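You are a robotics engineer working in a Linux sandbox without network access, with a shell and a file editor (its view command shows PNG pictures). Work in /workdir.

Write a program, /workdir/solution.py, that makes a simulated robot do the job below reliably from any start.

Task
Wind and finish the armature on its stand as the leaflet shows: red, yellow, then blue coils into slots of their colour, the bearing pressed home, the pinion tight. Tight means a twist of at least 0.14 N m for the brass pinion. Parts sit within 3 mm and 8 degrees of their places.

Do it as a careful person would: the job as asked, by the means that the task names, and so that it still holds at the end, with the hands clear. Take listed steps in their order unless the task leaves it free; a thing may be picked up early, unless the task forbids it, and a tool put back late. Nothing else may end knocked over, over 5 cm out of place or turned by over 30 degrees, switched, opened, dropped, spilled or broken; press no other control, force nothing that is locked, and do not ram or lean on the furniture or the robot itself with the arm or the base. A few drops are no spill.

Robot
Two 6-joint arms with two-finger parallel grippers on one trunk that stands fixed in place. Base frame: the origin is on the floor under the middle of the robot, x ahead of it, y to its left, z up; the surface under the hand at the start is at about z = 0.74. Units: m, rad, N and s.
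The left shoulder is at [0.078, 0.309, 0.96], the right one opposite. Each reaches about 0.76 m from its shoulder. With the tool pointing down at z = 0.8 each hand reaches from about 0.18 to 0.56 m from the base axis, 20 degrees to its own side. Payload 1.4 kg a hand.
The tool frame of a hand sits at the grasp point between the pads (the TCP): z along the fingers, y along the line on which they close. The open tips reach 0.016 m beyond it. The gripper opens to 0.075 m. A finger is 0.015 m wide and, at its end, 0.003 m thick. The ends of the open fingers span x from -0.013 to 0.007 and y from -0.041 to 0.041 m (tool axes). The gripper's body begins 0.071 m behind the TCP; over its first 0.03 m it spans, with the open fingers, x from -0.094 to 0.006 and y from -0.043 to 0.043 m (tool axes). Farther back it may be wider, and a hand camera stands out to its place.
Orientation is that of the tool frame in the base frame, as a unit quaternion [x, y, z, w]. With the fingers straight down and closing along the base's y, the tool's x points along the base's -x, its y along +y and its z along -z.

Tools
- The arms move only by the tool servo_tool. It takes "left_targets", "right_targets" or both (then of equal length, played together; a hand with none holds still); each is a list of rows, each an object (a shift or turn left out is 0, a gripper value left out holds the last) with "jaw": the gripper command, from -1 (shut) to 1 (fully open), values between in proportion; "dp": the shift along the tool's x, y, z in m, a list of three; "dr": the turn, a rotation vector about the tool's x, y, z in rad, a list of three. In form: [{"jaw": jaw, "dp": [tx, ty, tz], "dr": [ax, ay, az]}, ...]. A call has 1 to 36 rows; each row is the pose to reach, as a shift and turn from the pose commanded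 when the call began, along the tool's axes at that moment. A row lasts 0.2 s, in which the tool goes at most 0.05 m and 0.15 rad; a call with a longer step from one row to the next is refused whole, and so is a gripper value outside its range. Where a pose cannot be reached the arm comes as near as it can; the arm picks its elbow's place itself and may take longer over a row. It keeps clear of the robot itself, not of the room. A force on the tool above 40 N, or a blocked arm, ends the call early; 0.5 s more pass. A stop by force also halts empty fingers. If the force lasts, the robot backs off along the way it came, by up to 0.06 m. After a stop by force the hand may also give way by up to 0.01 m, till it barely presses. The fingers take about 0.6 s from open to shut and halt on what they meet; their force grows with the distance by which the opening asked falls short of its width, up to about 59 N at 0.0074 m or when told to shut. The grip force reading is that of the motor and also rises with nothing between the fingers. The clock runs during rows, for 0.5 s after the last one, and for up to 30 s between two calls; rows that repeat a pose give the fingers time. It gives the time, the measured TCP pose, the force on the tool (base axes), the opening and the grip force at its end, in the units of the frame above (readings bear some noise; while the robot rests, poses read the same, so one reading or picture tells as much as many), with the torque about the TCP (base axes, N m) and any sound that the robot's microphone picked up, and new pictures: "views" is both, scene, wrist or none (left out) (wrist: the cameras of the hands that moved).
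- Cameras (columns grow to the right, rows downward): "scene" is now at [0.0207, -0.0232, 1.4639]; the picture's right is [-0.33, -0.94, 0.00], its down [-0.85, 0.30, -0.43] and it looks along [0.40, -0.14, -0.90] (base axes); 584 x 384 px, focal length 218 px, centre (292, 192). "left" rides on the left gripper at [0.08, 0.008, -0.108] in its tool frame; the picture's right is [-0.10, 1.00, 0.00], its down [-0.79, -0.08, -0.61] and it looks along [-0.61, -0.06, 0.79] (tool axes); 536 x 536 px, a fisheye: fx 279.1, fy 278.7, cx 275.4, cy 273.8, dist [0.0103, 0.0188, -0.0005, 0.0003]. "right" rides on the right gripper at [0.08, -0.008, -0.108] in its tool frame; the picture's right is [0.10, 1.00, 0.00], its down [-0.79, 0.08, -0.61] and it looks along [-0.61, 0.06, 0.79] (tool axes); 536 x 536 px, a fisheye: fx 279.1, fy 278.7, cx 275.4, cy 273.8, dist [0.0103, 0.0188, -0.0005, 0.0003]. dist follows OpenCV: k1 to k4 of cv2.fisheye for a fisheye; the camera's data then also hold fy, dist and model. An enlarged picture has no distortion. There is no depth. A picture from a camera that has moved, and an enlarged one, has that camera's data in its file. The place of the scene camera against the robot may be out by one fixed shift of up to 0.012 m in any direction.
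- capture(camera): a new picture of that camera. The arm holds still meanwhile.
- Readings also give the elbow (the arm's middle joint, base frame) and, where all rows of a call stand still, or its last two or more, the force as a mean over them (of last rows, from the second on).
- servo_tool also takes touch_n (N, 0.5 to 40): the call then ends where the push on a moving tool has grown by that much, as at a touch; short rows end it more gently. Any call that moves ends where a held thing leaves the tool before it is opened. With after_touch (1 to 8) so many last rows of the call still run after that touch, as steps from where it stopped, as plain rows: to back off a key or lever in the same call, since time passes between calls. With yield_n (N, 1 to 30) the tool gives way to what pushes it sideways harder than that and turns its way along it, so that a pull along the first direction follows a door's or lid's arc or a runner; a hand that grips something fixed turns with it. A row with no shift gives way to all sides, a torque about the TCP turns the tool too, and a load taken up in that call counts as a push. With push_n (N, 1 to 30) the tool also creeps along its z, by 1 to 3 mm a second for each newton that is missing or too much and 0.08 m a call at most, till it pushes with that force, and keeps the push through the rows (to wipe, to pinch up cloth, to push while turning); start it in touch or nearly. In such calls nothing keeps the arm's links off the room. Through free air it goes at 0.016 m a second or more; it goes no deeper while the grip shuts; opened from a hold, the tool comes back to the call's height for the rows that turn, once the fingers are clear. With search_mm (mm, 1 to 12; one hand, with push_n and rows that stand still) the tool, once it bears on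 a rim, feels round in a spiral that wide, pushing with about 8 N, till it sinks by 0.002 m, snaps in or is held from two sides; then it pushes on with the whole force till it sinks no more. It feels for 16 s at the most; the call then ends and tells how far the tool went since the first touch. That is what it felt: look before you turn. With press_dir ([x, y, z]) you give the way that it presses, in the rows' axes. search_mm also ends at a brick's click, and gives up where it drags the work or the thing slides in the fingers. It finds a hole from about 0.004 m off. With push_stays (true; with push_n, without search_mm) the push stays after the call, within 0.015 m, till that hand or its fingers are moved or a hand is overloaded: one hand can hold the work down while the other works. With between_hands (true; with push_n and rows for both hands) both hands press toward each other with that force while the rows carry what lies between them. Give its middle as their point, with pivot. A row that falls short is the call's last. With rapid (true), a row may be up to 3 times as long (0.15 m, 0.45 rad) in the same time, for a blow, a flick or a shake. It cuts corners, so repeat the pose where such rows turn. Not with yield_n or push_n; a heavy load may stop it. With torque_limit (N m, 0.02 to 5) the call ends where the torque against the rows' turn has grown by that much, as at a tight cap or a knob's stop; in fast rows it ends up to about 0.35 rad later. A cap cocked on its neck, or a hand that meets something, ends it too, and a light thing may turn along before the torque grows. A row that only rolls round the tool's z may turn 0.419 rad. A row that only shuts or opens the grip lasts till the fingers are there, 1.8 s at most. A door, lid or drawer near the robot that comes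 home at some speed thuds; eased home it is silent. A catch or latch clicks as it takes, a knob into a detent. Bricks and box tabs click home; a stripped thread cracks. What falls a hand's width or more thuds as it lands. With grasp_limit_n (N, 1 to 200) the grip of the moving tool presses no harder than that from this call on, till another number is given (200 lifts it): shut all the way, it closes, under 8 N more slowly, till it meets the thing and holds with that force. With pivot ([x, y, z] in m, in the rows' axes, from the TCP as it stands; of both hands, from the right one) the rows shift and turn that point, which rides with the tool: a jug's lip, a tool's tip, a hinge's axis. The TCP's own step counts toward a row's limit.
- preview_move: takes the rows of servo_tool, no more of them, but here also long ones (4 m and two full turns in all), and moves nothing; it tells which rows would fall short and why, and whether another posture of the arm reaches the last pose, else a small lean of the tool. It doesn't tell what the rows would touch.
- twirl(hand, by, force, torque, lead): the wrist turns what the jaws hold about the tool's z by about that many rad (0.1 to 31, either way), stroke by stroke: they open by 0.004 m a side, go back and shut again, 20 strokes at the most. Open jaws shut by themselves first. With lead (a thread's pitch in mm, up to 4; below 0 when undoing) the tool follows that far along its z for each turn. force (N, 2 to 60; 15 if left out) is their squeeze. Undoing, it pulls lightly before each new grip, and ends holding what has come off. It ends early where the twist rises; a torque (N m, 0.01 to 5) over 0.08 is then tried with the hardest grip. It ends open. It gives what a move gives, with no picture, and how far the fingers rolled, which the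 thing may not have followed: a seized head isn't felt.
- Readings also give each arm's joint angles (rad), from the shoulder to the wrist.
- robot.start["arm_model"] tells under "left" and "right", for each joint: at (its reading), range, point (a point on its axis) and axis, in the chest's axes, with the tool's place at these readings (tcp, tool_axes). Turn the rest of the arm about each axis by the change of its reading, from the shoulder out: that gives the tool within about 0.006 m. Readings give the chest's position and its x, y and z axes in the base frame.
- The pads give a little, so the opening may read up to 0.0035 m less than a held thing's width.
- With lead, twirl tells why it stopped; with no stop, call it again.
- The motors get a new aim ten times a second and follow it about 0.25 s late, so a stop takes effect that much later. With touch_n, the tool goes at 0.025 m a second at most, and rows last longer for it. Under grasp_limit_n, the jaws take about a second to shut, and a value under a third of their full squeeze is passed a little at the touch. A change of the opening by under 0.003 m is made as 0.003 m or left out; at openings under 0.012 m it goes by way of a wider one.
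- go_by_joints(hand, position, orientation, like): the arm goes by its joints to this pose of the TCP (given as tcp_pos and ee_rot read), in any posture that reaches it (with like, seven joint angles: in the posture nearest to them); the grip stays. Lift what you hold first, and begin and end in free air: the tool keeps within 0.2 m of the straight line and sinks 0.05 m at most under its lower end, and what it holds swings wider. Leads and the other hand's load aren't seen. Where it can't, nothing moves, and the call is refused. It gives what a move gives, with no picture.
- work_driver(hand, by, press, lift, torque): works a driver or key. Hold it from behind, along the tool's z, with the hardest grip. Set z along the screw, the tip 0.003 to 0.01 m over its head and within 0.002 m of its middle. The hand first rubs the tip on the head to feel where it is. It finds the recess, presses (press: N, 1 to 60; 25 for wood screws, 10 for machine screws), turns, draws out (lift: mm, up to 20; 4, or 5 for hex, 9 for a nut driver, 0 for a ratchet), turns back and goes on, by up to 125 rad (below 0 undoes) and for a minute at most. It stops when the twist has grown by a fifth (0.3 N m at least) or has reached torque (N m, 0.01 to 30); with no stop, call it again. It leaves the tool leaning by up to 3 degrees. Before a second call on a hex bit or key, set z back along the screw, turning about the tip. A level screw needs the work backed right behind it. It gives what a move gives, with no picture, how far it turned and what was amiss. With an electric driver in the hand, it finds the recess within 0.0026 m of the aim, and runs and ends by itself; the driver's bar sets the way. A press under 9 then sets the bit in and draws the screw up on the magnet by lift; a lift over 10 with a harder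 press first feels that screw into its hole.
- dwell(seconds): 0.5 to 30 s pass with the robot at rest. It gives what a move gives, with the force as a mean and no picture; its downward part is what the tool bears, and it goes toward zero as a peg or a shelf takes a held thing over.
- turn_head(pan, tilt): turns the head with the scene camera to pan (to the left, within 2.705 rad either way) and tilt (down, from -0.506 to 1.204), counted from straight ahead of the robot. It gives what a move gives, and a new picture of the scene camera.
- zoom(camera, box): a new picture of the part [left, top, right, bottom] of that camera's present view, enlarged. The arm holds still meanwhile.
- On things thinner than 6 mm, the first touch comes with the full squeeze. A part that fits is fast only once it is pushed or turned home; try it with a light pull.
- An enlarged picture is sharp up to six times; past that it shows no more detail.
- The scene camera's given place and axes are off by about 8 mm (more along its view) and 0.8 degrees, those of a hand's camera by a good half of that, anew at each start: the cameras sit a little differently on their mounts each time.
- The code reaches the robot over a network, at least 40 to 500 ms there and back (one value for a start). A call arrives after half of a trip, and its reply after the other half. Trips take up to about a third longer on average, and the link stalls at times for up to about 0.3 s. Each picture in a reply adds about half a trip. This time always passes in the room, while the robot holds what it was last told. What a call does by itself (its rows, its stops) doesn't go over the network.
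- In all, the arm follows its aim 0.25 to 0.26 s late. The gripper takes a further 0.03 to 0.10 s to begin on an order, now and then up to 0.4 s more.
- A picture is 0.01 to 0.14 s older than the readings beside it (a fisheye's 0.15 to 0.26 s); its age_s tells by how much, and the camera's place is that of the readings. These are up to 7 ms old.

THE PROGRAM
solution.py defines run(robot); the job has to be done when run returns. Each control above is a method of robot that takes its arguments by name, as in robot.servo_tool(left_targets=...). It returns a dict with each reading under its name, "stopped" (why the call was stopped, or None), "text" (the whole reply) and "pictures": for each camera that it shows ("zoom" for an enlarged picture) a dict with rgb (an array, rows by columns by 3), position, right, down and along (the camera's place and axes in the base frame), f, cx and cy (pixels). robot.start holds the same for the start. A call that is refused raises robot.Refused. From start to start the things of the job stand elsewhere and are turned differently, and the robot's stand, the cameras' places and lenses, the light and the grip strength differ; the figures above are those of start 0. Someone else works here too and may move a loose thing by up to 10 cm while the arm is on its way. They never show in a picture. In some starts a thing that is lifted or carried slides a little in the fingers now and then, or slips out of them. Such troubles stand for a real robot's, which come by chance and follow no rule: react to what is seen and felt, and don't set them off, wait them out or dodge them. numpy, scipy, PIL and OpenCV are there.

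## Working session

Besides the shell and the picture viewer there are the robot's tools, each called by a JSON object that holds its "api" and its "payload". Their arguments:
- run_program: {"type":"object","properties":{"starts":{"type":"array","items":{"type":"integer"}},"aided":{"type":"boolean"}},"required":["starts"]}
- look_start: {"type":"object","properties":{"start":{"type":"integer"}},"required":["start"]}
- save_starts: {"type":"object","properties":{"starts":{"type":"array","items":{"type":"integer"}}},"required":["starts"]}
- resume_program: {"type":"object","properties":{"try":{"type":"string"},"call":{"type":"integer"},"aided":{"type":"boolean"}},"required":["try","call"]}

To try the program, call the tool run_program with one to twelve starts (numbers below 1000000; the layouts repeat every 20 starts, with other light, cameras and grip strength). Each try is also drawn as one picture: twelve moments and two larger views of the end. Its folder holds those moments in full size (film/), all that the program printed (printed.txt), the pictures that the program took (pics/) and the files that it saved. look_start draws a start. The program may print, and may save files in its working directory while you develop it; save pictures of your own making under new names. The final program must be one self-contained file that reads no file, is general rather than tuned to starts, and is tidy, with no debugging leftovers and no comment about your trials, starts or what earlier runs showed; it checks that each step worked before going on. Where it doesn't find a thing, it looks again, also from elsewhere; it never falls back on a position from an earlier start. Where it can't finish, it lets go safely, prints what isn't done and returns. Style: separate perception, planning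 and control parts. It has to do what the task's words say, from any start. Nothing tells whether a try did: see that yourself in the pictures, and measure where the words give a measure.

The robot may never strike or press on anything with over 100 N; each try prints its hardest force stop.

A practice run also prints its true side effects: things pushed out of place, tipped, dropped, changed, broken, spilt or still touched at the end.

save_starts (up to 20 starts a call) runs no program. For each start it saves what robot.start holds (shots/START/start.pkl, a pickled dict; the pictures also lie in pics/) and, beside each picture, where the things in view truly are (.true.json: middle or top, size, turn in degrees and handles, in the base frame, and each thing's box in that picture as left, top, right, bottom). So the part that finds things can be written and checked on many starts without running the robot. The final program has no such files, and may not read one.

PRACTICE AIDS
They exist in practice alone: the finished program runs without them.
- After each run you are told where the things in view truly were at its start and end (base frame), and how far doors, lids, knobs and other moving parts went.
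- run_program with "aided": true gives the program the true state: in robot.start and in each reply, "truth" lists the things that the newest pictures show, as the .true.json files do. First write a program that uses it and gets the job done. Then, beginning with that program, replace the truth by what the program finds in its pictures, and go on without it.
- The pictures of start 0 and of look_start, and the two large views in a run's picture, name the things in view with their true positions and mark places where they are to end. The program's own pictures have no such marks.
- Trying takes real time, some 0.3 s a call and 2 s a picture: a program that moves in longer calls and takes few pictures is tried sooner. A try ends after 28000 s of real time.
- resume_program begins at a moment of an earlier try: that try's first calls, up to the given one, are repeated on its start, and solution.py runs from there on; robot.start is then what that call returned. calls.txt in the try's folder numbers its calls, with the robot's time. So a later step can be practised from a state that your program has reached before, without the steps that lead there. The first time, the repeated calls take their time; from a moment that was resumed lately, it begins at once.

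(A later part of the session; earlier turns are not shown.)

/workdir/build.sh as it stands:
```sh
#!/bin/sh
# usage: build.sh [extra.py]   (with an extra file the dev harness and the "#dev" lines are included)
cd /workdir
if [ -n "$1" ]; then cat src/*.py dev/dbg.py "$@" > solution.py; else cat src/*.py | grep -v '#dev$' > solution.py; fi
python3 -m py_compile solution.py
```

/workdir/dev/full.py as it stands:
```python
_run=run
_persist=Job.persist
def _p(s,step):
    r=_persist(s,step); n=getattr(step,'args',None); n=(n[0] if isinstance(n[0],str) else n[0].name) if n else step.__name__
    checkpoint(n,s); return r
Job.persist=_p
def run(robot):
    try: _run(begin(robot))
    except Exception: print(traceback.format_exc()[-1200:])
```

```bash
cd /workdir && cat src/50_kinematics.py src/55_plan.py src/57_grasps.py; sed -n 296,317p src/80_job.py
```

```text
# ======================================================================================
# Planning: the arm's kinematics
# ======================================================================================

JOINTS = [0, 1, 3, 4, 5, 6]


class Kinematics:
    """One arm's six joints, from the model that the robot gives at the start."""

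    def __init__(self, start, side):
        model, chest = start["arm_model"][side], np.array(start["chest position"])
        self.home = np.array(model["at"])[JOINTS]
        self.low, self.high = np.array(model["range"])[JOINTS].T
        self.points = np.array(model["point"])[JOINTS] + chest
        self.axes = unit(np.array(model["axis"])[JOINTS])
        self.crosses = [np.cross(np.eye(3), axis) for axis in self.axes]
        self.tool = pose(model["tcp"] + chest, Rotation.from_matrix(np.transpose(model["tool_axes"])).as_matrix())

    def corrected(self, errors):
        """The same arm with errors in its six joint readings and in the place of its base."""
        other = copy.copy(self)
        other.home, other.points, other.tool = self.home - errors[:6], self.points + errors[6:], shifted(self.tool, errors[6:])
        return other

    def chain(self, joints):
        """The tool's pose and its Jacobian."""
        link, axes, points = np.eye(4), [], []
        for axis, cross, point, angle in zip(self.axes, self.crosses, self.points, joints - self.home):
            axes.append(link[:3, :3] @ axis)
            points.append(apply(link, point))
            turn = np.eye(3) + np.sin(angle) * cross + (1 - np.cos(angle)) * cross @ cross
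            link = link @ pose(point - turn @ point, turn)
        tool = link @ self.tool
        return tool, np.vstack([np.cross(axes, tool[:3, 3] - np.array(points)).T, np.transpose(axes)])

    def forward(self, joints):
        return self.chain(joints)[0]

    def bearing(self, point):
        """The direction in which the arm reaches out to this point."""
        way = point - self.points[0]
        return np.arctan2(way[1], way[0])

    def solve(self, goal, joints=None):
        """The joint angles for a tool pose, limits aside, or None where the arm is too short."""
        if joints is None:
            bearing = self.bearing(goal[:3, 3])
            turn = wrap(np.arctan2(-goal[0, 1], goal[1, 1]) - bearing)
            joints = np.array([self.axes[0, 2] * bearing, 0.6, 1.3, 1.0, np.pi / 2, np.sign(self.axes[5, 2]) * turn])
        for _ in range(30):
            tool, jacobian = self.chain(joints)
            error = difference(goal, tool)
            if np.abs(error).max() < 1e-6:
                return joints
            step = np.linalg.solve(jacobian.T @ jacobian + 1e-6 * np.eye(6), jacobian.T @ error)
            joints = joints + step * min(1.0, 0.5 / np.abs(step).max())
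        return None

    def margin(self, joints):
        """How far the joints are from their nearest limit; the stretched elbow counts as one."""
        if joints is None:
            return -np.pi
        return min((joints - self.low).min(), (self.high - joints).min(), 0.55 * (joints[2] - 0.3))


def hand_axes(heading, tilt):
    """Fingers down, the camera looking along heading, the tips swung ahead by tilt."""
    return rotation(heading * Z) @ rotation(-tilt * Y) @ np.diag([-1.0, 1.0, -1.0])


# ======================================================================================
# Planning: grasps and routes that keep clear of the things on the bench
# ======================================================================================

TIP, CORNER = np.array([(1.5, 0, 16), (5.5, 0, 16)]) * MM


def spanned(corners, count):
    """Points along the sides of a closed polygon."""
    corners = np.asarray(corners, float)
    return np.vstack([np.linspace(a, b, count, endpoint=False) for a, b in zip(corners, np.roll(corners, -1, 0))])


def hand_points(opening, mount):
    """Points on the fingers, the gripper's body, the wrist and the camera on its stalk, in the tool's frame."""
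    half = opening / MM / 2
    sections = (3, -5, 16), (5, -15, 5), (8, -28, -10), (14, -42, -27), (22, -62, -45), (30, -94, -62)
    fingers = [spanned([(6, half, z), (6, half + thick, z), (back, half + thick, z), (back, half, z)], 3) * (1, side, 1)
               for side in (-1, 1) for thick, back, z in sections]
    body = [spanned(rectangle(50, 50, z) - 44 * X, 6) for z in (-71, -105)]
    wrist = rings((36, -135), (36, -170), (42, -210), count=10) - 44.5 * X
    camera = apply(mount, np.vstack([spanned(rectangle(12, 12, z), 2) for z in (-2, -26)]) * MM) / MM
    stalk = [np.linspace(camera.mean(0), (-15, 0, -150), 12) + corner for corner in rectangle(5, 5)[:, ::-1]]
    return np.vstack([*fingers, *body, wrist, camera, *stalk]) * MM


class Obstacles:
    """Named groups of upright blocks, each a level line with a radius and the height of its top."""

    def __init__(self):
        self.groups = {}

    def post(self, name, middle, *profile):
        self.groups[name] = [np.r_[middle[:2], middle[:2], radius * MM, BENCH + top * MM] for radius, top in profile]

    def walls(self, name, frame, *blocks):
        place = lambda end: apply(frame, np.r_[end, 0] * MM)[:2]
        self.groups[name] = [np.r_[place(a), place(b), radius * MM, BENCH + top * MM] for a, b, radius, top in blocks]

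    def clearance(self, points, but=()):
        """How near these points come to any block, but for those of some groups; below zero inside one."""
        blocks = np.array([block for name, group in self.groups.items() if name not in but for block in group])
        way, offset = blocks[:, 2:4] - blocks[:, :2], points[:, None, :2] - blocks[:, :2]
        share = np.clip((offset * way).sum(-1) / ((way ** 2).sum(-1) + 1e-12), 0, 1)
        beside = np.linalg.norm(offset - share[..., None] * way, axis=-1) - blocks[:, 4]
        above = points[:, 2:] - blocks[:, 5]
        return float(np.where((beside > 0) & (above > 0), np.hypot(beside, above), np.maximum(beside, above)).min())


def hand_at(tip, heading, tilt):
    """The tool's pose with the middle of the fingertips at this point."""
    axes = hand_axes(heading, tilt)
    return pose(tip - axes @ TIP, axes)


def within_reach(kinematics, goal):
    """The joints for this pose or, out of reach, for the pose leant outward by as little as will do."""
    across = np.cross(radial(kinematics.bearing(goal[:3, 3])), Z)
    for lean in np.arange(0, 31, 3) * DEG:
        joints = kinematics.solve(nudged(goal, np.r_[ORIGIN, lean * across]))
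        if kinematics.margin(joints) > 2 * DEG:
            return joints
    return None


def nearest_pose(kinematics, goal):
    joints = within_reach(kinematics, goal)
    if joints is None:
        raise Unfinished(f"{goal[:3, 3].round(3)} is out of reach")
    return kinematics.forward(joints)


SEARCH_TILES = [np.array([x, y, BENCH]) for x in (0.28, 0.42, 0.57) for y in (-0.5, -0.34, -0.18, -0.02, 0.14, 0.3)]


def vantage(kinematics, spot):
    """A pose high over the bench from which the hand's camera sees round this spot."""
    bearing = kinematics.bearing(spot)
    return nearest_pose(kinematics, hand_at(spot - 0.1 * radial(bearing) + 0.2 * Z, bearing, 5 * DEG))


def plan_route(kinematics, joints, goal, points, obstacles):
    """Joint waypoints to a goal that keep these points of the hand and its load clear, over the lowest way."""
    def room(first, second):
        count = int(np.abs(second - first).max() / 0.04) + 2
        swept = [apply(kinematics.forward(first + share * (second - first)), points) for share in np.linspace(0, 1, count)]
        return min(min(obstacles.clearance(moved), moved[:, 2].min() - BENCH) for moved in swept)

    start, end = kinematics.forward(joints), kinematics.forward(goal)
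    wanted = [min(0.02, room(ends, ends) - 0.003) for ends in (joints, goal)]
    if room(joints, goal) > 0.02:
        return [goal]
    for height in np.arange(min(start[2, 3], end[2, 3]), 1.08, 0.015):
        up, down = (within_reach(kinematics, shifted(frame, max(height - frame[2, 3], 0) * Z)) for frame in (start, end))
        if up is None or down is None:
            continue
        if room(up, down) > min(0.02, room(up, up) - 0.002, room(down, down) - 0.002) > 0.008 \
                and room(joints, up) > wanted[0] and room(down, goal) > wanted[1]:
            return [up, down, goal]
    return None


# ======================================================================================
# Planning: which hand carries a thing, and how it takes hold of it
# ======================================================================================

SEAT, SOCKET_FLOOR, SOCKET_DEPTH = 105.7 * MM, BENCH + 11 * MM, 31 * MM
CORE_END, CORE_WEIGHT = -94.7 * MM * Z, 5.4
CORE_POINTS = rings((30, 0), (30, -26), (7, -60), (7, -94), count=12) * MM
COIL_DEPTH, COIL_ENTRY, COIL_OPENING = 34 * MM, 15 * MM, 64 * MM
COIL_HOVER = pose((0, 3 * MM, 36 * MM))


def coil_mouths(name):
    """The two poses, in the core's frame, in which a coil of this colour stands on its slots."""
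    first = 60 * list(COIL_COLOURS).index(name) - 90
    return [upright(ORIGIN, (first + half) * DEG) @ pose(5.95 * MM * Y) for half in (0, 180)]


def wound_core(name):
    """The core's shape while the coils of this colour go in."""
    return partial(core_shape, heads=COIL_HEIGHTS[name] - COIL_DEPTH / MM)


def rack_mouth(place, bow):
    return shifted(in_rack(place, bow), (RACK_TOP - RACK_FLOOR) * MM * Z)


def coil_points(name):
    top = COIL_HEIGHTS[name]
    return np.array([(x, 0, z) for x in (-25, 25) for z in np.linspace(0, top - 5, 5)] + [(0, 6, top - 7), (0, 6, top)]) * MM


def lifted(frame, *heights):
    return [shifted(frame, height * Z) for height in heights]


def rating(hand, tools, opening, but=()):
    """How well a hand takes these poses: 0 with room to spare, less near a limit, an obstacle or a stretched elbow."""
    margin, elbow = 20 * DEG, 1.0
    for tool in tools:
        joints = hand.kinematics.solve(tool)
        margin = min(margin, hand.kinematics.margin(joints))
        if margin < 3 * DEG:
            return -np.inf
        elbow = min(elbow, joints[2])
    points = hand_points(opening, hand.mount)
    room = min(hand.obstacles.clearance(apply(tool, points), but) for tool in tools)
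    return -0.5 * (20 - margin / DEG) - 1.5 * max(9 - margin / DEG, 0) - 150 * (1 - elbow) ** 2 - 3 * max(8 - room / MM, 0)


def plan_core(hands, core, seat):
    """The hand, its grasp, and the way round that the core goes into the stand."""
    best = (-np.inf,)
    for hand in hands:
        for turn in np.arange(0, 360, 10) * DEG:
            grasp = hand_at(-13 * MM * Z, turn, 15 * DEG)
            for goal in (seat, seat @ upright(ORIGIN, np.pi)):
                cost = sum(wrap(facing(frame @ grasp) - hand.kinematics.bearing(frame[:3, 3])) ** 2 for frame in (core, goal))
                if -cost > best[0]:
                    tools = lifted(core @ grasp, 0, 0.06) + lifted(goal @ grasp, 0, 0.055)
                    score = rating(hand, tools, hand.OPEN, ("core",)) - cost
                    best = max(best, (score, hand, grasp, inverse(seat) @ goal), key=lambda plan: plan[0])
    if best[0] < -45:
        raise Unfinished("no hand can bring the core to the stand")
    return best[1:]


Carry = namedtuple("Carry", "score hand grasp place into")


def coil_grasp(name, side, tilt):
    """The hand astride a coil, its tips set so far past the legs that these cross the middle of the pads."""
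    tip = max(COIL_HEIGHTS[name] - 28, 25) * Z + 5.5 * np.sin(tilt * DEG) * side * Y
    return hand_at(tip * MM, side * np.pi / 2, tilt * DEG)


def plan_coil(hands, bench, place, gone, mouths):
    """For each mouth, the score and the carries that bring a coil there: at once, or by way of free places in the rack."""
    name, bow = bench.coils[place]

    @cache
    def ease(hand, station, side, tilt):
        grasp = coil_grasp(name, side, tilt)
        if isinstance(station, int):
            mouth = bench.places["core"] @ mouths[station]
            tools = [mouth @ grasp, shifted(mouth @ COIL_HOVER @ grasp, 0.005 * Z)]
            return rating(hand, tools, COIL_OPENING, (*gone, *ARMATURE))
        if station[1] < 0:
            return ease(hand, (station[0], 1), -side, tilt)
        tools = lifted(bench.places["rack"] @ in_rack(*station) @ grasp, 0, 0.02, 0.055)
        return rating(hand, tools, COIL_OPENING, (*gone, "rack"))

    def extend(routes, end):
        best = -np.inf, []
        for (start, (score, carries)), hand, side, tilt in product(routes.items(), hands, (1, -1), range(4, 49, 4)):
            score += ease(hand, start, side, tilt) - 8 - 0.2 * abs(tilt - 27) - 0.5 * max(tilt - 34, 0)
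            if score > best[0] and score + ease(hand, end, side, tilt) > best[0]:
                score += ease(hand, end, side, tilt)
                best = score, carries + [Carry(score, hand, coil_grasp(name, side, tilt), start[0], end)]
        return best

    routes = first = {(place, bow): (0.0, [])}
    for _ in range(2):
        routes = {end: extend(routes, end) for end in product(bench.free_places() | gone, (1, -1))} | first
    return [extend(routes, k) for k in range(len(mouths))]


def plan_winding(hands, bench, name, mouths):
    """The carries for the coil of this colour that goes first; the last one ends at the index of its mouth."""
    places, options = bench.racked(name), []
    for place in places:
        later = [plan_coil(hands, bench, other, places, mouths) for other in places - {place}]
        for k, (score, carries) in enumerate(plan_coil(hands, bench, place, {place}, mouths)):
            options.append((score + sum(max(plans[k - 1][0], -100) for plans in later), score, carries))
    _, score, carries = max(options, key=lambda option: option[0])
    if score < -90:
        raise Unfinished(f"no hand can bring a {name} coil to its slots")
    return carries


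RING_SEATS = {BAND: 1.2 * MM, COLLAR: 28.5 * MM, FAN: 36 * MM, BEARING: 46.9 * MM, PINION: 55.2 * MM}
RING_GRIPS = {BAND: 4 * MM, COLLAR: 2.8 * MM, FAN: 2.8 * MM, BEARING: 2.8 * MM, PINION: 8 * MM}
ARMATURE = ("core", "coils", *(f"fitted {ring.name}" for ring in RINGS))
TOP, SHOULDER, HEADS = SHAFT_TOP * MM, 47 * MM, 27 * MM
RING_GATES = {BAND: [(HEADS, 1 * MM)], COLLAR: [(TOP, 0.8 * MM), (SHOULDER, 0.5 * MM)],
              FAN: [(TOP, 0.8 * MM), (SHOULDER, 0.5 * MM)], BEARING: [(TOP, 0.45 * MM)], PINION: [(TOP, 0.45 * MM)]}
RING_DROPS = {BAND: 4 * MM, COLLAR: 36 * MM, FAN: 40 * MM, BEARING: 58 * MM, PINION: 62 * MM}
RING_RESTS = {BAND: 3.5 * MM, COLLAR: 30.5 * MM, FAN: 38 * MM, BEARING: 52 * MM, PINION: 62.5 * MM}
SCREW_TILT, SCREW_OPENING, TIGHT = 10 * DEG, 38 * MM, 0.38


def ring_opening(ring):
    return min(2 * ring.radius + 18 * MM, Arm.OPEN)


def ring_squeeze(ring):
    return 15 if ring is BAND else 35


def ring_points(ring):
    return rings((ring.radius, 0), (ring.radius, ring.height), count=12)


def facing(tool):
    """The heading in which a hand's camera looks."""
    return np.arctan2(-tool[0, 1], tool[1, 1])


def over(core, height, grasp, heading):
    """The tool's pose that holds a ring on the core's axis, at this height."""
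    return core @ upright(height * Z, heading - heading_of(core) - facing(grasp)) @ grasp


def best_heading(hand, tip, tilt, opening, heights, but):
    """The score and the heading with which a hand best brings its tips to a point and sees it."""
    best = -np.inf, 0.0
    for turn in sorted(range(-105, 106, 15), key=abs):
        cost, heading = 0.03 * abs(turn), hand.kinematics.bearing(tip) + turn * DEG
        if -cost > best[0]:
            tools = lifted(hand_at(tip, heading, tilt), *heights)
            sight = np.linspace(apply(tools[0], hand.mount[:3, 3]), tip + 0.02 * Z, 12)
            blocked = max(0.012 - hand.obstacles.clearance(sight, but), 0) / MM
            best = max(best, (rating(hand, tools, opening, but) - cost - blocked, heading))
    return best


def plan_ring(hands, ring, place, core):
    """The hand, its tilt, and its headings on the bench and at the shaft, for fitting a ring."""
    best, grip, opening = (-np.inf,), RING_GRIPS[ring] * Z, ring_opening(ring)
    for tilt in (20, 25, 15, 30, 10, 35, 40):
        for hand in hands:
            cost = 0.3 * abs(tilt - 20)
            if -cost - 1 > best[0]:
                pick = best_heading(hand, place[:3, 3] + grip, tilt * DEG, opening, (0, 0.04), (ring.name,))
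                put = best_heading(hand, apply(core, grip), tilt * DEG, opening, (RING_SEATS[ring], 0.09), ARMATURE)
                best = max(best, (pick[0] + put[0] - cost, hand, tilt * DEG, pick[1], put[1]), key=lambda plan: plan[0])
    if best[0] < -45:
        raise Unfinished(f"no hand can bring the {ring.name} to the shaft")
    return best[1:]


def plan_strokes(hands, tip):
    """The hand that turns farthest about the upright through this point, and its first and last heading."""
    best = (0.0,)
    for hand in hands:
        arm, bearing, ends = hand.kinematics, hand.kinematics.bearing(tip), []
        for way in (1, -1):
            fits = lambda turn: arm.margin(arm.solve(hand_at(tip, bearing + way * turn, SCREW_TILT))) > 6 * DEG
            ends.append(bearing + way * max(takewhile(fits, np.arange(0, 91, 10) * DEG), default=0))
        best = max(best, (ends[0] - ends[1], hand, *ends), key=lambda plan: plan[0])
    if best[0] < 30 * DEG:
        raise Unfinished("no hand can turn the pinion")
    return best[1:]


        def sight(hidden):
            nonlocal target
            low, high = apply(target @ mouth, -0.015 * Z), apply(hand.held, COIL_HEIGHTS[name] * MM * Z)
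            view = hand.look((low + high) / 2, 0.028 + 0.32 * norm(high - low))
            target = seen("coil's place", view, shape, target, spread(8, 1.5, 2), 0.008, 0.33)
            see_held(hand, "coil", view, partial(coil_shape, name, hidden / MM))
            log("  coil in mouth", show(difference(inverse(target @ mouth) @ hand.held, np.eye(4))))  #dev
            return target @ mouth @ hand.grasp

        hand.go(target @ mouth @ COIL_HOVER @ hand.grasp)
        hand.insert(f"{name} coil", sight, ORIGIN, COIL_HOVER[2, 3], depth, tolerance)
        hand.release(COIL_OPENING)
        return target

    def insert_coil(self, hand, name, mouth):
        core = self.enter_coil(hand, name, wound_core(name), self.bench.places["core"], mouth, COIL_ENTRY, 1.0 * MM)
        self.bench.obstacles.post("coils", core[:3, 3], (25, (SEAT - COIL_DEPTH) / MM + COIL_HEIGHTS[name]))
        if not self.coil_is_home(hand, name, core, mouth):
            raise Mishap(f"the {name} coil is not down in its slots")

    def coil_is_home(self, hand, name, core, mouth):
        view = hand.look(core[:3, 3] + 0.005 * Z, 0.042)
```

```bash
cd /workdir && ./build.sh && cp solution.py dev/solution_073.py && rm -rf dev/src_073 && cp -r src dev/src_073 && grep -n "log(\|#dev\|open(\|pickle" solution.py | head
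```

```text
(no output)
```

{"api": "run_program", "payload": {"starts": [200,201,202,203,204,205,206,207,208,209,210,211]}}

```text
start 200: the program ran to its end; ended at 1194 s after 577 calls; force stops 0; side effects: none; picture: runs/073_start200/film.png
truly, at the start (base frame, m): unwound core middle [0.53, -0.26, 0.828], turned -70.0 degrees; red sleeved coil middle [0.495, 0.038, 0.768], turned 0.0 degrees; red sleeved coil middle [0.495, 0.08, 0.768], turned 0.0 degrees; yellow sleeved coil middle [0.495, 0.122, 0.772], turned 0.0 degrees; yellow sleeved coil middle [0.495, 0.164, 0.772], turned 0.0 degrees; blue sleeved coil middle [0.495, 0.206, 0.776], turned 0.0 degrees; blue sleeved coil middle [0.495, 0.248, 0.776], turned 0.0 degrees; binding band middle [0.587, -0.377, 0.746], turned -82.0 degrees; shaft collar middle [0.541, -0.127, 0.744], turned -74.0 degrees; cooling fan middle [0.365, -0.255, 0.745], turned -73.0 degrees; ball bearing middle [0.405, -0.44, 0.744], turned -118.0 degrees; brass pinion middle [0.394, -0.352, 0.749], turned -117.0 degrees
truly, at the end (base frame, m): unwound core middle [0.455, -0.1, 0.833], turned -92.0 degrees; red sleeved coil middle [0.446, -0.1, 0.834], turned 87.0 degrees; red sleeved coil middle [0.463, -0.1, 0.834], turned -92.0 degrees; yellow sleeved coil middle [0.459, -0.093, 0.838], turned -33.0 degrees; yellow sleeved coil middle [0.451, -0.107, 0.838], turned 147.0 degrees; blue sleeved coil middle [0.451, -0.092, 0.842], turned 28.0 degrees; blue sleeved coil middle [0.459, -0.107, 0.842], turned -152.0 degrees; binding band middle [0.456, -0.1, 0.852], turned -50.0 degrees; shaft collar middle [0.454, -0.1, 0.879], turned -114.0 degrees; cooling fan middle [0.454, -0.1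, 0.887], turned -60.0 degrees; ball bearing middle [0.454, -0.1, 0.897], turned -71.0 degrees; brass pinion middle [0.454, -0.1, 0.91], turned -92.0 degrees
went amiss: stopped in row 10 (right hand): the held thing left the tool; the commanded pose is now the measured one

start 201: the program ran to its end; ended at 1028 s after 515 calls; force stops 0; side effects: none; picture: runs/073_start201/film.png
truly, at the start (base frame, m): unwound core middle [0.53, -0.26, 0.828], turned -70.0 degrees; red sleeved coil middle [0.495, 0.038, 0.768], turned 0.0 degrees; red sleeved coil middle [0.495, 0.08, 0.768], turned 0.0 degrees; yellow sleeved coil middle [0.495, 0.122, 0.772], turned 0.0 degrees; yellow sleeved coil middle [0.495, 0.164, 0.772], turned 0.0 degrees; blue sleeved coil middle [0.495, 0.206, 0.776], turned 0.0 degrees; blue sleeved coil middle [0.495, 0.248, 0.776], turned 0.0 degrees; binding band middle [0.519, -0.423, 0.746], turned -88.0 degrees; shaft collar middle [0.339, -0.116, 0.744], turned -93.0 degrees; cooling fan middle [0.434, -0.284, 0.745], turned -73.0 degrees; ball bearing middle [0.455, -0.438, 0.744], turned -68.0 degrees; brass pinion middle [0.386, -0.361, 0.749], turned -103.0 degrees; leaflet middle [0.711, -0.161, 0.873], turned -90.0 degrees
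truly, at the end (base frame, m): unwound core middle [0.455, -0.1, 0.833], turned -92.0 degrees; red sleeved coil middle [0.447, -0.1, 0.834], turned 88.0 degrees; red sleeved coil middle [0.463, -0.101, 0.834], turned -92.0 degrees; yellow sleeved coil middle [0.459, -0.093, 0.838], turned -32.0 degrees; yellow sleeved coil middle [0.451, -0.107, 0.838], turned 147.0 degrees; blue sleeved coil middle [0.451, -0.093, 0.842], turned 28.0 degrees; blue sleeved coil middle [0.459, -0.107, 0.842], turned -153.0 degrees; binding band middle [0.456, -0.099, 0.852], turned -48.0 degrees; shaft collar middle [0.455, -0.1, 0.879], turned -102.0 degrees; cooling fan middle [0.454, -0.1, 0.887], turned -50.0 degrees; ball bearing middle [0.454, -0.1, 0.897], turned -24.0 degrees; brass pinion middle [0.454, -0.1, 0.91], turned -67.0 degrees

start 202: the program ran to its end; ended at 1374 s after 722 calls; force stops 0; side effects: none; picture: runs/073_start202/film.png
truly, at the start (base frame, m): unwound core middle [0.53, -0.26, 0.828], turned -70.0 degrees; red sleeved coil middle [0.495, 0.038, 0.768], turned 0.0 degrees; red sleeved coil middle [0.495, 0.08, 0.768], turned 0.0 degrees; yellow sleeved coil middle [0.495, 0.122, 0.772], turned 0.0 degrees; yellow sleeved coil middle [0.495, 0.164, 0.772], turned 0.0 degrees; blue sleeved coil middle [0.495, 0.206, 0.776], turned 0.0 degrees; blue sleeved coil middle [0.495, 0.248, 0.776], turned 0.0 degrees; binding band middle [0.468, -0.395, 0.746], turned -109.0 degrees; shaft collar middle [0.317, -0.109, 0.744], turned -81.0 degrees; cooling fan middle [0.339, -0.215, 0.745], turned -113.0 degrees; ball bearing middle [0.368, -0.32, 0.744], turned -78.0 degrees; brass pinion middle [0.559, -0.455, 0.749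], turned -74.0 degrees
truly, at the end (base frame, m): unwound core middle [0.456, -0.1, 0.833], turned -92.0 degrees; red sleeved coil middle [0.448, -0.099, 0.834], turned 88.0 degrees; red sleeved coil middle [0.464, -0.1, 0.834], turned -92.0 degrees; yellow sleeved coil middle [0.461, -0.092, 0.838], turned -32.0 degrees; yellow sleeved coil middle [0.452, -0.106, 0.838], turned 147.0 degrees; blue sleeved coil middle [0.452, -0.092, 0.842], turned 28.0 degrees; blue sleeved coil middle [0.46, -0.107, 0.842], turned -152.0 degrees; binding band middle [0.457, -0.099, 0.852], turned -72.0 degrees; shaft collar middle [0.457, -0.099, 0.879], turned -95.0 degrees; cooling fan middle [0.457, -0.099, 0.887], turned -107.0 degrees; ball bearing middle [0.457, -0.099, 0.897], turned -52.0 degrees; brass pinion middle [0.458, -0.099, 0.91], turned -34.0 degrees

start 203: the program ran to its end; ended at 1048 s after 555 calls; force stops 0; side effects: none; picture: runs/073_start203/film.png
truly, at the start (base frame, m): unwound core middle [0.53, -0.26, 0.828], turned -70.0 degrees; red sleeved coil middle [0.495, 0.038, 0.768], turned 0.0 degrees; red sleeved coil middle [0.495, 0.08, 0.768], turned 0.0 degrees; yellow sleeved coil middle [0.495, 0.122, 0.772], turned 0.0 degrees; yellow sleeved coil middle [0.495, 0.164, 0.772], turned 0.0 degrees; blue sleeved coil middle [0.495, 0.206, 0.776], turned 0.0 degrees; blue sleeved coil middle [0.495, 0.248, 0.776], turned 0.0 degrees; binding band middle [0.549, -0.379, 0.746], turned -127.0 degrees; shaft collar middle [0.322, -0.123, 0.744], turned -88.0 degrees; cooling fan middle [0.375, -0.262, 0.745], turned -71.0 degrees; ball bearing middle [0.364, -0.346, 0.744], turned -111.0 degrees
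truly, at the end (base frame, m): unwound core middle [0.455, -0.1, 0.832], turned -92.0 degrees; red sleeved coil middle [0.463, -0.101, 0.834], turned -92.0 degrees; red sleeved coil middle [0.447, -0.1, 0.834], turned 88.0 degrees; yellow sleeved coil middle [0.459, -0.093, 0.838], turned -32.0 degrees; yellow sleeved coil middle [0.451, -0.107, 0.838], turned 148.0 degrees; blue sleeved coil middle [0.451, -0.093, 0.842], turned 28.0 degrees; binding band middle [0.456, -0.1, 0.852], turned -92.0 degrees; shaft collar middle [0.455, -0.1, 0.879], turned -97.0 degrees; cooling fan middle [0.455, -0.101, 0.887], turned -58.0 degrees; ball bearing middle [0.455, -0.1, 0.897], turned -75.0 degrees; brass pinion middle [0.455, -0.1, 0.91], turned -25.0 degrees
went amiss: the fan is not seen where it should be

start 204: the program ran to its end; ended at 1025 s after 529 calls; force stops 0; side effects: none; picture: runs/073_start204/film.png
truly, at the start (base frame, m): unwound core middle [0.53, -0.26, 0.828], turned -70.0 degrees; red sleeved coil middle [0.495, 0.038, 0.768], turned 0.0 degrees; red sleeved coil middle [0.495, 0.08, 0.768], turned 0.0 degrees; yellow sleeved coil middle [0.495, 0.122, 0.772], turned 0.0 degrees; yellow sleeved coil middle [0.495, 0.164, 0.772], turned 0.0 degrees; blue sleeved coil middle [0.495, 0.206, 0.776], turned 0.0 degrees; blue sleeved coil middle [0.495, 0.248, 0.776], turned 0.0 degrees; binding band middle [0.541, -0.409, 0.746], turned -100.0 degrees; shaft collar middle [0.538, -0.157, 0.744], turned -71.0 degrees; cooling fan middle [0.43, -0.308, 0.745], turned -55.0 degrees; ball bearing middle [0.393, -0.427, 0.744], turned -59.0 degrees; brass pinion middle [0.404, -0.488, 0.749], turned -106.0 degrees
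truly, at the end (base frame, m): unwound core middle [0.455, -0.1, 0.833], turned -92.0 degrees; red sleeved coil middle [0.446, -0.1, 0.834], turned 88.0 degrees; red sleeved coil middle [0.463, -0.1, 0.834], turned -92.0 degrees; yellow sleeved coil middle [0.458, -0.093, 0.838], turned -33.0 degrees; yellow sleeved coil middle [0.45, -0.107, 0.838], turned 148.0 degrees; blue sleeved coil middle [0.451, -0.092, 0.842], turned 28.0 degrees; binding band middle [0.455, -0.099, 0.852], turned -62.0 degrees; shaft collar middle [0.454, -0.1, 0.879], turned -79.0 degrees; cooling fan middle [0.454, -0.099, 0.887], turned -32.0 degrees; ball bearing middle [0.454, -0.1, 0.897], turned -12.0 degrees; brass pinion middle [0.454, -0.1, 0.91], turned -52.0 degrees

start 205: the program ran to its end; ended at 759 s after 417 calls; force stops 0; side effects: none; picture: runs/073_start205/film.png
truly, at the start (base frame, m): unwound core middle [0.53, -0.26, 0.828], turned -70.0 degrees; red sleeved coil middle [0.495, 0.038, 0.768], turned 0.0 degrees; red sleeved coil middle [0.495, 0.08, 0.768], turned 0.0 degrees; yellow sleeved coil middle [0.495, 0.122, 0.772], turned 0.0 degrees; yellow sleeved coil middle [0.495, 0.164, 0.772], turned 0.0 degrees; blue sleeved coil middle [0.495, 0.206, 0.776], turned 0.0 degrees; blue sleeved coil middle [0.495, 0.248, 0.776], turned 0.0 degrees; binding band middle [0.515, -0.349, 0.746], turned -82.0 degrees; shaft collar middle [0.564, -0.095, 0.744], turned -79.0 degrees; cooling fan middle [0.346, -0.284, 0.745], turned -125.0 degrees; ball bearing middle [0.494, -0.441, 0.744], turned -101.0 degrees; brass pinion middle [0.637, -0.397, 0.749], turned -63.0 degrees
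truly, at the end (base frame, m): unwound core middle [0.455, -0.1, 0.832], turned -90.0 degrees; red sleeved coil middle [0.446, -0.1, 0.834], turned 90.0 degrees; red sleeved coil middle [0.463, -0.1, 0.834], turned -90.0 degrees; yellow sleeved coil middle [0.458, -0.093, 0.838], turned -31.0 degrees; yellow sleeved coil middle [0.451, -0.107, 0.838], turned 150.0 degrees; binding band middle [0.456, -0.099, 0.852], turned -61.0 degrees; shaft collar middle [0.455, -0.1, 0.879], turned -90.0 degrees; cooling fan middle [0.455, -0.1, 0.887], turned -101.0 degrees; ball bearing middle [0.455, -0.1, 0.897], turned -57.0 degrees; brass pinion middle [0.617, -0.432, 0.748], turned 11.0 degrees
went amiss: the band is not seen where it should be
went amiss: stopped in row 7 (right hand): the held thing left the tool; the commanded pose is now the measured one
stopped, since no hand can pick up the fallen pinion; not done: the pinion

start 206: the program ran to its end; ended at 1153 s after 599 calls; force stops 0; side effects: none; picture: runs/073_start206/film.png
truly, at the start (base frame, m): unwound core middle [0.53, -0.26, 0.828], turned -70.0 degrees; red sleeved coil middle [0.495, 0.038, 0.768], turned 0.0 degrees; red sleeved coil middle [0.495, 0.08, 0.768], turned 0.0 degrees; yellow sleeved coil middle [0.495, 0.122, 0.772], turned 0.0 degrees; yellow sleeved coil middle [0.495, 0.164, 0.772], turned 0.0 degrees; blue sleeved coil middle [0.495, 0.206, 0.776], turned 0.0 degrees; blue sleeved coil middle [0.495, 0.248, 0.776], turned 0.0 degrees; binding band middle [0.599, -0.396, 0.746], turned -108.0 degrees; shaft collar middle [0.41, -0.208, 0.744], turned -62.0 degrees; cooling fan middle [0.422, -0.284, 0.745], turned -93.0 degrees; ball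 bearing middle [0.487, -0.417, 0.744], turned -91.0 degrees; brass pinion middle [0.427, -0.394, 0.749], turned -96.0 degrees
truly, at the end (base frame, m): unwound core middle [0.455, -0.1, 0.832], turned -92.0 degrees; red sleeved coil middle [0.447, -0.1, 0.834], turned 88.0 degrees; red sleeved coil middle [0.463, -0.1, 0.834], turned -93.0 degrees; yellow sleeved coil middle [0.459, -0.093, 0.838], turned -32.0 degrees; yellow sleeved coil middle [0.451, -0.108, 0.838], turned 147.0 degrees; blue sleeved coil middle [0.452, -0.093, 0.842], turned 28.0 degrees; blue sleeved coil middle [0.459, -0.107, 0.842], turned -153.0 degrees; binding band middle [0.457, -0.1, 0.852], turned -73.0 degrees; shaft collar middle [0.455, -0.1, 0.879], turned -54.0 degrees; cooling fan middle [0.455, -0.1, 0.887], turned -69.0 degrees; ball bearing middle [0.455, -0.1, 0.897], turned -51.0 degrees; brass pinion middle [0.455, -0.1, 0.91], turned -56.0 degrees

start 207: the program ran to its end; ended at 1039 s after 531 calls; force stops 0; side effects: none; picture: runs/073_start207/film.png
truly, at the start (base frame, m): unwound core middle [0.53, -0.26, 0.828], turned -70.0 degrees; red sleeved coil middle [0.495, 0.038, 0.768], turned 0.0 degrees; red sleeved coil middle [0.495, 0.08, 0.768], turned 0.0 degrees; yellow sleeved coil middle [0.495, 0.122, 0.772], turned 0.0 degrees; yellow sleeved coil middle [0.495, 0.164, 0.772], turned 0.0 degrees; blue sleeved coil middle [0.495, 0.206, 0.776], turned 0.0 degrees; blue sleeved coil middle [0.495, 0.248, 0.776], turned 0.0 degrees; binding band middle [0.532, -0.362, 0.746], turned -102.0 degrees; shaft collar middle [0.539, -0.086, 0.744], turned -115.0 degrees; cooling fan middle [0.407, -0.361, 0.745], turned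 -97.0 degrees; ball bearing middle [0.353, -0.274, 0.744], turned -58.0 degrees; brass pinion middle [0.543, -0.446, 0.749], turned -125.0 degrees
truly, at the end (base frame, m): unwound core middle [0.455, -0.1, 0.833], turned -92.0 degrees; red sleeved coil middle [0.463, -0.1, 0.834], turned -92.0 degrees; red sleeved coil middle [0.446, -0.099, 0.834], turned 88.0 degrees; yellow sleeved coil middle [0.459, -0.092, 0.838], turned -33.0 degrees; yellow sleeved coil middle [0.45, -0.107, 0.838], turned 148.0 degrees; blue sleeved coil middle [0.45, -0.093, 0.842], turned 27.0 degrees; binding band middle [0.455, -0.099, 0.852], turned -69.0 degrees; shaft collar middle [0.454, -0.1, 0.879], turned -127.0 degrees; cooling fan middle [0.454, -0.1, 0.887], turned -61.0 degrees; ball bearing middle [0.454, -0.1, 0.897], turned -35.0 degrees; brass pinion middle [0.454, -0.1, 0.91], turned -83.0 degrees

start 208: the program ran to its end; ended at 1122 s after 559 calls; force stops 0; side effects: none; picture: runs/073_start208/film.png
truly, at the start (base frame, m): unwound core middle [0.53, -0.26, 0.828], turned -70.0 degrees; red sleeved coil middle [0.495, 0.038, 0.768], turned 0.0 degrees; red sleeved coil middle [0.495, 0.08, 0.768], turned 0.0 degrees; yellow sleeved coil middle [0.495, 0.122, 0.772], turned 0.0 degrees; yellow sleeved coil middle [0.495, 0.164, 0.772], turned 0.0 degrees; blue sleeved coil middle [0.495, 0.206, 0.776], turned 0.0 degrees; blue sleeved coil middle [0.495, 0.248, 0.776], turned 0.0 degrees; binding band middle [0.553, -0.417, 0.746], turned -102.0 degrees; shaft collar middle [0.425, -0.26, 0.744], turned -102.0 degrees; cooling fan middle [0.466, -0.359, 0.745], turned -99.0 degrees; ball bearing middle [0.399, -0.395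, 0.744], turned -106.0 degrees; brass pinion middle [0.39, -0.478, 0.749], turned -79.0 degrees; leaflet middle [0.78, -0.166, 0.873], turned -88.0 degrees
truly, at the end (base frame, m): unwound core middle [0.455, -0.1, 0.833], turned -92.0 degrees; red sleeved coil middle [0.446, -0.099, 0.834], turned 88.0 degrees; red sleeved coil middle [0.463, -0.1, 0.834], turned -92.0 degrees; yellow sleeved coil middle [0.459, -0.093, 0.838], turned -32.0 degrees; yellow sleeved coil middle [0.451, -0.107, 0.838], turned 147.0 degrees; blue sleeved coil middle [0.451, -0.092, 0.842], turned 28.0 degrees; binding band middle [0.456, -0.1, 0.852], turned -64.0 degrees; shaft collar middle [0.454, -0.1, 0.879], turned -82.0 degrees; cooling fan middle [0.454, -0.1, 0.887], turned -64.0 degrees; ball bearing middle [0.454, -0.1, 0.897], turned -65.0 degrees; brass pinion middle [0.454, -0.1, 0.91], turned -27.0 degrees

start 209: the program ran to its end; ended at 1203 s after 643 calls; force stops 0; side effects: none; picture: runs/073_start209/film.png
truly, at the start (base frame, m): unwound core middle [0.53, -0.26, 0.828], turned -70.0 degrees; red sleeved coil middle [0.495, 0.038, 0.768], turned 0.0 degrees; red sleeved coil middle [0.495, 0.08, 0.768], turned 0.0 degrees; yellow sleeved coil middle [0.495, 0.122, 0.772], turned 0.0 degrees; yellow sleeved coil middle [0.495, 0.164, 0.772], turned 0.0 degrees; blue sleeved coil middle [0.495, 0.206, 0.776], turned 0.0 degrees; blue sleeved coil middle [0.495, 0.248, 0.776], turned 0.0 degrees; binding band middle [0.503, -0.37, 0.746], turned -67.0 degrees; shaft collar middle [0.326, -0.098, 0.744], turned -69.0 degrees; cooling fan middle [0.369, -0.202, 0.745], turned -83.0 degrees; ball bearing middle [0.363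, -0.336, 0.744], turned -124.0 degrees; brass pinion middle [0.432, -0.417, 0.749], turned -91.0 degrees; leaflet middle [0.729, -0.167, 0.873], turned -92.0 degrees
truly, at the end (base frame, m): unwound core middle [0.455, -0.1, 0.832], turned -92.0 degrees; red sleeved coil middle [0.446, -0.099, 0.834], turned 88.0 degrees; red sleeved coil middle [0.463, -0.1, 0.834], turned -93.0 degrees; yellow sleeved coil middle [0.459, -0.093, 0.838], turned -32.0 degrees; yellow sleeved coil middle [0.451, -0.107, 0.838], turned 147.0 degrees; blue sleeved coil middle [0.451, -0.092, 0.842], turned 28.0 degrees; binding band middle [0.456, -0.1, 0.852], turned -34.0 degrees; shaft collar middle [0.455, -0.1, 0.879], turned -83.0 degrees; cooling fan middle [0.455, -0.1, 0.887], turned -77.0 degrees; ball bearing middle [0.455, -0.1, 0.897], turned -122.0 degrees; brass pinion middle [0.455, -0.1, 0.91], turned -49.0 degrees
went amiss: the bearing is not seen where it should be

start 210: the program ran to its end; ended at 1047 s after 545 calls; force stops 0; side effects: none; picture: runs/073_start210/film.png
truly, at the start (base frame, m): unwound core middle [0.53, -0.26, 0.828], turned -70.0 degrees; red sleeved coil middle [0.495, 0.038, 0.768], turned 0.0 degrees; red sleeved coil middle [0.495, 0.08, 0.768], turned 0.0 degrees; yellow sleeved coil middle [0.495, 0.122, 0.772], turned 0.0 degrees; yellow sleeved coil middle [0.495, 0.164, 0.772], turned 0.0 degrees; blue sleeved coil middle [0.495, 0.206, 0.776], turned 0.0 degrees; blue sleeved coil middle [0.495, 0.248, 0.776], turned 0.0 degrees; binding band middle [0.58, -0.379, 0.746], turned -107.0 degrees; shaft collar middle [0.339, -0.178, 0.744], turned -84.0 degrees; cooling fan middle [0.345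, -0.312, 0.745], turned -93.0 degrees; ball bearing middle [0.451, -0.388, 0.744], turned -116.0 degrees; brass pinion middle [0.459, -0.444, 0.749], turned -66.0 degrees; leaflet middle [0.766, -0.164, 0.873], turned -90.0 degrees
truly, at the end (base frame, m): unwound core middle [0.455, -0.1, 0.833], turned -92.0 degrees; red sleeved coil middle [0.446, -0.099, 0.834], turned 88.0 degrees; red sleeved coil middle [0.463, -0.1, 0.834], turned -92.0 degrees; binding band middle [0.456, -0.1, 0.852], turned -67.0 degrees; shaft collar middle [0.455, -0.1, 0.879], turned -82.0 degrees; cooling fan middle [0.455, -0.1, 0.887], turned -66.0 degrees; ball bearing middle [0.455, -0.1, 0.897], turned -79.0 degrees; brass pinion middle [0.454, -0.1, 0.91], turned -22.0 degrees

start 211: the program ran to its end; ended at 732 s after 425 calls; force stops 0; side effects: none; picture: runs/073_start211/film.png
truly, at the start (base frame, m): unwound core middle [0.53, -0.26, 0.828], turned -70.0 degrees; red sleeved coil middle [0.495, 0.038, 0.768], turned 0.0 degrees; red sleeved coil middle [0.495, 0.08, 0.768], turned 0.0 degrees; yellow sleeved coil middle [0.495, 0.122, 0.772], turned 0.0 degrees; yellow sleeved coil middle [0.495, 0.164, 0.772], turned 0.0 degrees; blue sleeved coil middle [0.495, 0.206, 0.776], turned 0.0 degrees; blue sleeved coil middle [0.495, 0.248, 0.776], turned 0.0 degrees; binding band middle [0.574, -0.359, 0.746], turned -66.0 degrees; shaft collar middle [0.449, -0.243, 0.744], turned -119.0 degrees; cooling fan middle [0.381, -0.338, 0.745], turned -123.0 degrees; ball bearing middle [0.368, -0.421, 0.744], turned -119.0 degrees; brass pinion middle [0.549, -0.46, 0.749], turned -84.0 degrees; leaflet middle [0.73, -0.024, 0.873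], turned -97.0 degrees
truly, at the end (base frame, m): unwound core middle [0.455, -0.1, 0.832], turned -90.0 degrees; red sleeved coil middle [0.446, -0.099, 0.834], turned 91.0 degrees; red sleeved coil middle [0.463, -0.1, 0.834], turned -90.0 degrees; yellow sleeved coil middle [0.459, -0.093, 0.838], turned -30.0 degrees; yellow sleeved coil middle [0.451, -0.107, 0.838], turned 151.0 degrees; binding band middle [0.455, -0.099, 0.852], turned -31.0 degrees; shaft collar middle [0.455, -0.1, 0.879], turned -100.0 degrees; cooling fan middle [0.455, -0.1, 0.887], turned -92.0 degrees; ball bearing middle [0.284, -0.475, 0.744], turned -99.0 degrees; brass pinion middle [0.549, -0.46, 0.749], turned -84.0 degrees
went amiss: the bearing is not seen where it should be
went amiss: the right arm falls short of its goal
went amiss: the right arm falls short of its goal
went amiss: the right arm falls short of its goal
went amiss: the right arm falls short of its goal
went amiss: the right arm falls short of its goal
stopped, since it went amiss too often; not done: the bearing, the pinion
```

```bash
cd /workdir && ls runs/073_start211 runs/073_start211/pics | head -20; tail -75 runs/073_start211/calls.txt | tr '\n' ';'; echo; tail -40 runs/073_start205/calls.txt | tr '\n' ';'; ls runs/073_start205/pics | tail -12
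```

```text
runs/073_start211:
calls.txt
film
film.png
pics
printed.txt
solution.py

runs/073_start211/pics:
000_left.json
000_left.png
000_right.json
000_right.png
000_scene.json
000_scene.png
004_scene.json
004_scene.png
005_zoom.json
005_zoom.png
006_zoom.json
351 622.7 s zoom;352 622.8 s zoom;353 624.9 s servo_tool;354 624.9 s zoom;355 625.0 s zoom;356 627.1 s servo_tool;357 627.2 s zoom;358 627.3 s zoom;359 629.2 s servo_tool;360 629.2 s zoom;361 629.3 s zoom;362 631.2 s servo_tool;363 632.6 s servo_tool;364 632.6 s zoom;365 632.7 s zoom;366 632.9 s zoom;367 633.0 s zoom;368 636.1 s servo_tool;369 640.7 s servo_tool;370 645.7 s servo_tool;371 645.8 s zoom;372 647.0 s servo_tool;373 648.3 s servo_tool;374 650.9 s servo_tool;375 654.9 s servo_tool;376 654.9 s zoom;377 655.0 s zoom;378 655.1 s zoom;379 659.8 s servo_tool;380 659.9 s zoom;381 661.4 s servo_tool;382 662.3 s servo_tool;383 663.7 s servo_tool;384 666.7 s servo_tool;385 670.9 s servo_tool;386 670.9 s zoom;387 671.0 s zoom;388 671.1 s zoom;389 675.8 s servo_tool;390 675.8 s zoom;391 676.8 s servo_tool;392 677.8 s servo_tool;393 679.1 s servo_tool;394 682.1 s servo_tool;395 686.1 s servo_tool;396 686.2 s zoom;397 686.3 s zoom;398 686.4 s zoom;399 691.1 s servo_tool;400 691.1 s zoom;401 692.4 s servo_tool;402 693.4 s servo_tool;403 694.7 s servo_tool;404 697.7 s servo_tool;405 701.8 s servo_tool;406 701.9 s zoom;407 702.0 s zoom;408 702.1 s zoom;409 706.7 s servo_tool;410 706.8 s zoom;411 707.7 s servo_tool;412 708.7 s servo_tool;413 710.0 s servo_tool;414 712.9 s servo_tool;415 716.9 s servo_tool;416 716.9 s zoom;417 717.0 s zoom;418 717.1 s zoom;419 721.8 s servo_tool;420 721.9 s zoom;421 722.9 s servo_tool;422 723.9 s servo_tool;423 725.3 s servo_tool;424 728.2 s servo_tool;425 732.2 s servo_tool;
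378 671.7 s servo_tool;379 672.9 s servo_tool;380 674.7 s servo_tool;381 676.6 s servo_tool;382 676.7 s zoom;383 677.0 s zoom;384 677.3 s zoom;385 677.5 s zoom;386 681.6 s servo_tool;387 687.4 s servo_tool;388 687.5 s zoom;389 690.1 s servo_tool;390 690.2 s zoom;391 692.3 s servo_tool;392 694.1 s servo_tool;393 696.6 s servo_tool;394 696.7 s zoom;395 699.7 s servo_tool;396 700.8 s servo_tool;397 702.2 s servo_tool;398 705.9 s servo_tool;399 711.1 s servo_tool;400 711.3 s zoom;401 711.5 s zoom;402 716.9 s servo_tool;403 717.1 s zoom;404 717.3 s zoom;405 718.1 s zoom;406 718.4 s zoom;407 723.0 s servo_tool;408 724.9 s servo_tool;409 725.0 s zoom;410 725.2 s zoom;411 728.0 s servo_tool;412 728.1 s zoom;413 728.3 s zoom;414 749.9 s servo_tool;415 751.2 s servo_tool;416 754.9 s servo_tool;417 759.4 s servo_tool;451_zoom.json
451_zoom.png
453_zoom.json
453_zoom.png
456_zoom.json
456_zoom.png
457_zoom.json
457_zoom.png
459_zoom.json
459_zoom.png
460_zoom.json
460_zoom.png
```

View /workdir/runs/073_start211/film.png

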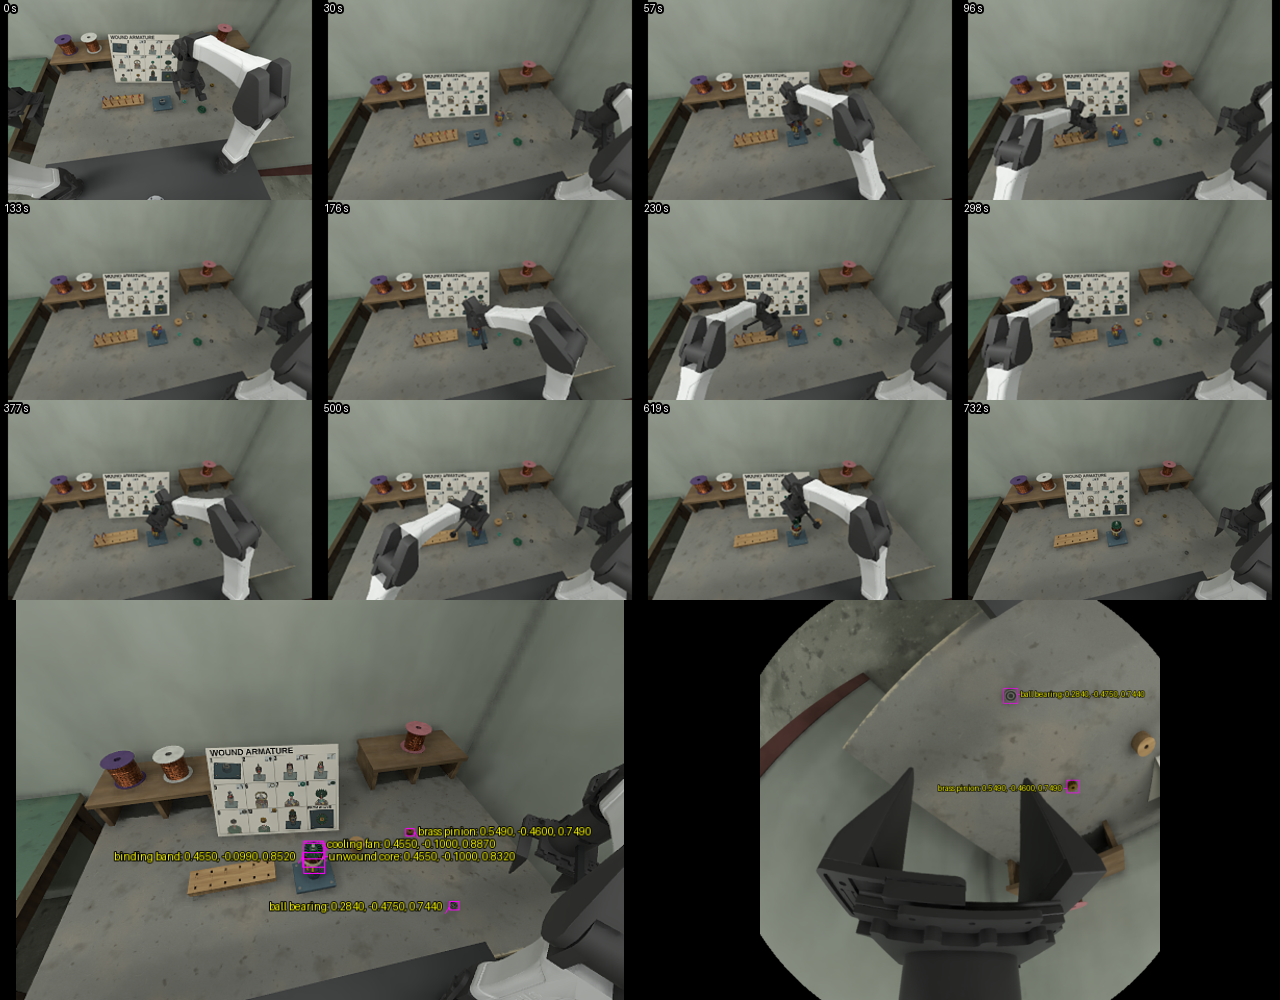

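```bash
cd /workdir && ./build.sh dev/full.py
```

```text
(no output)
```

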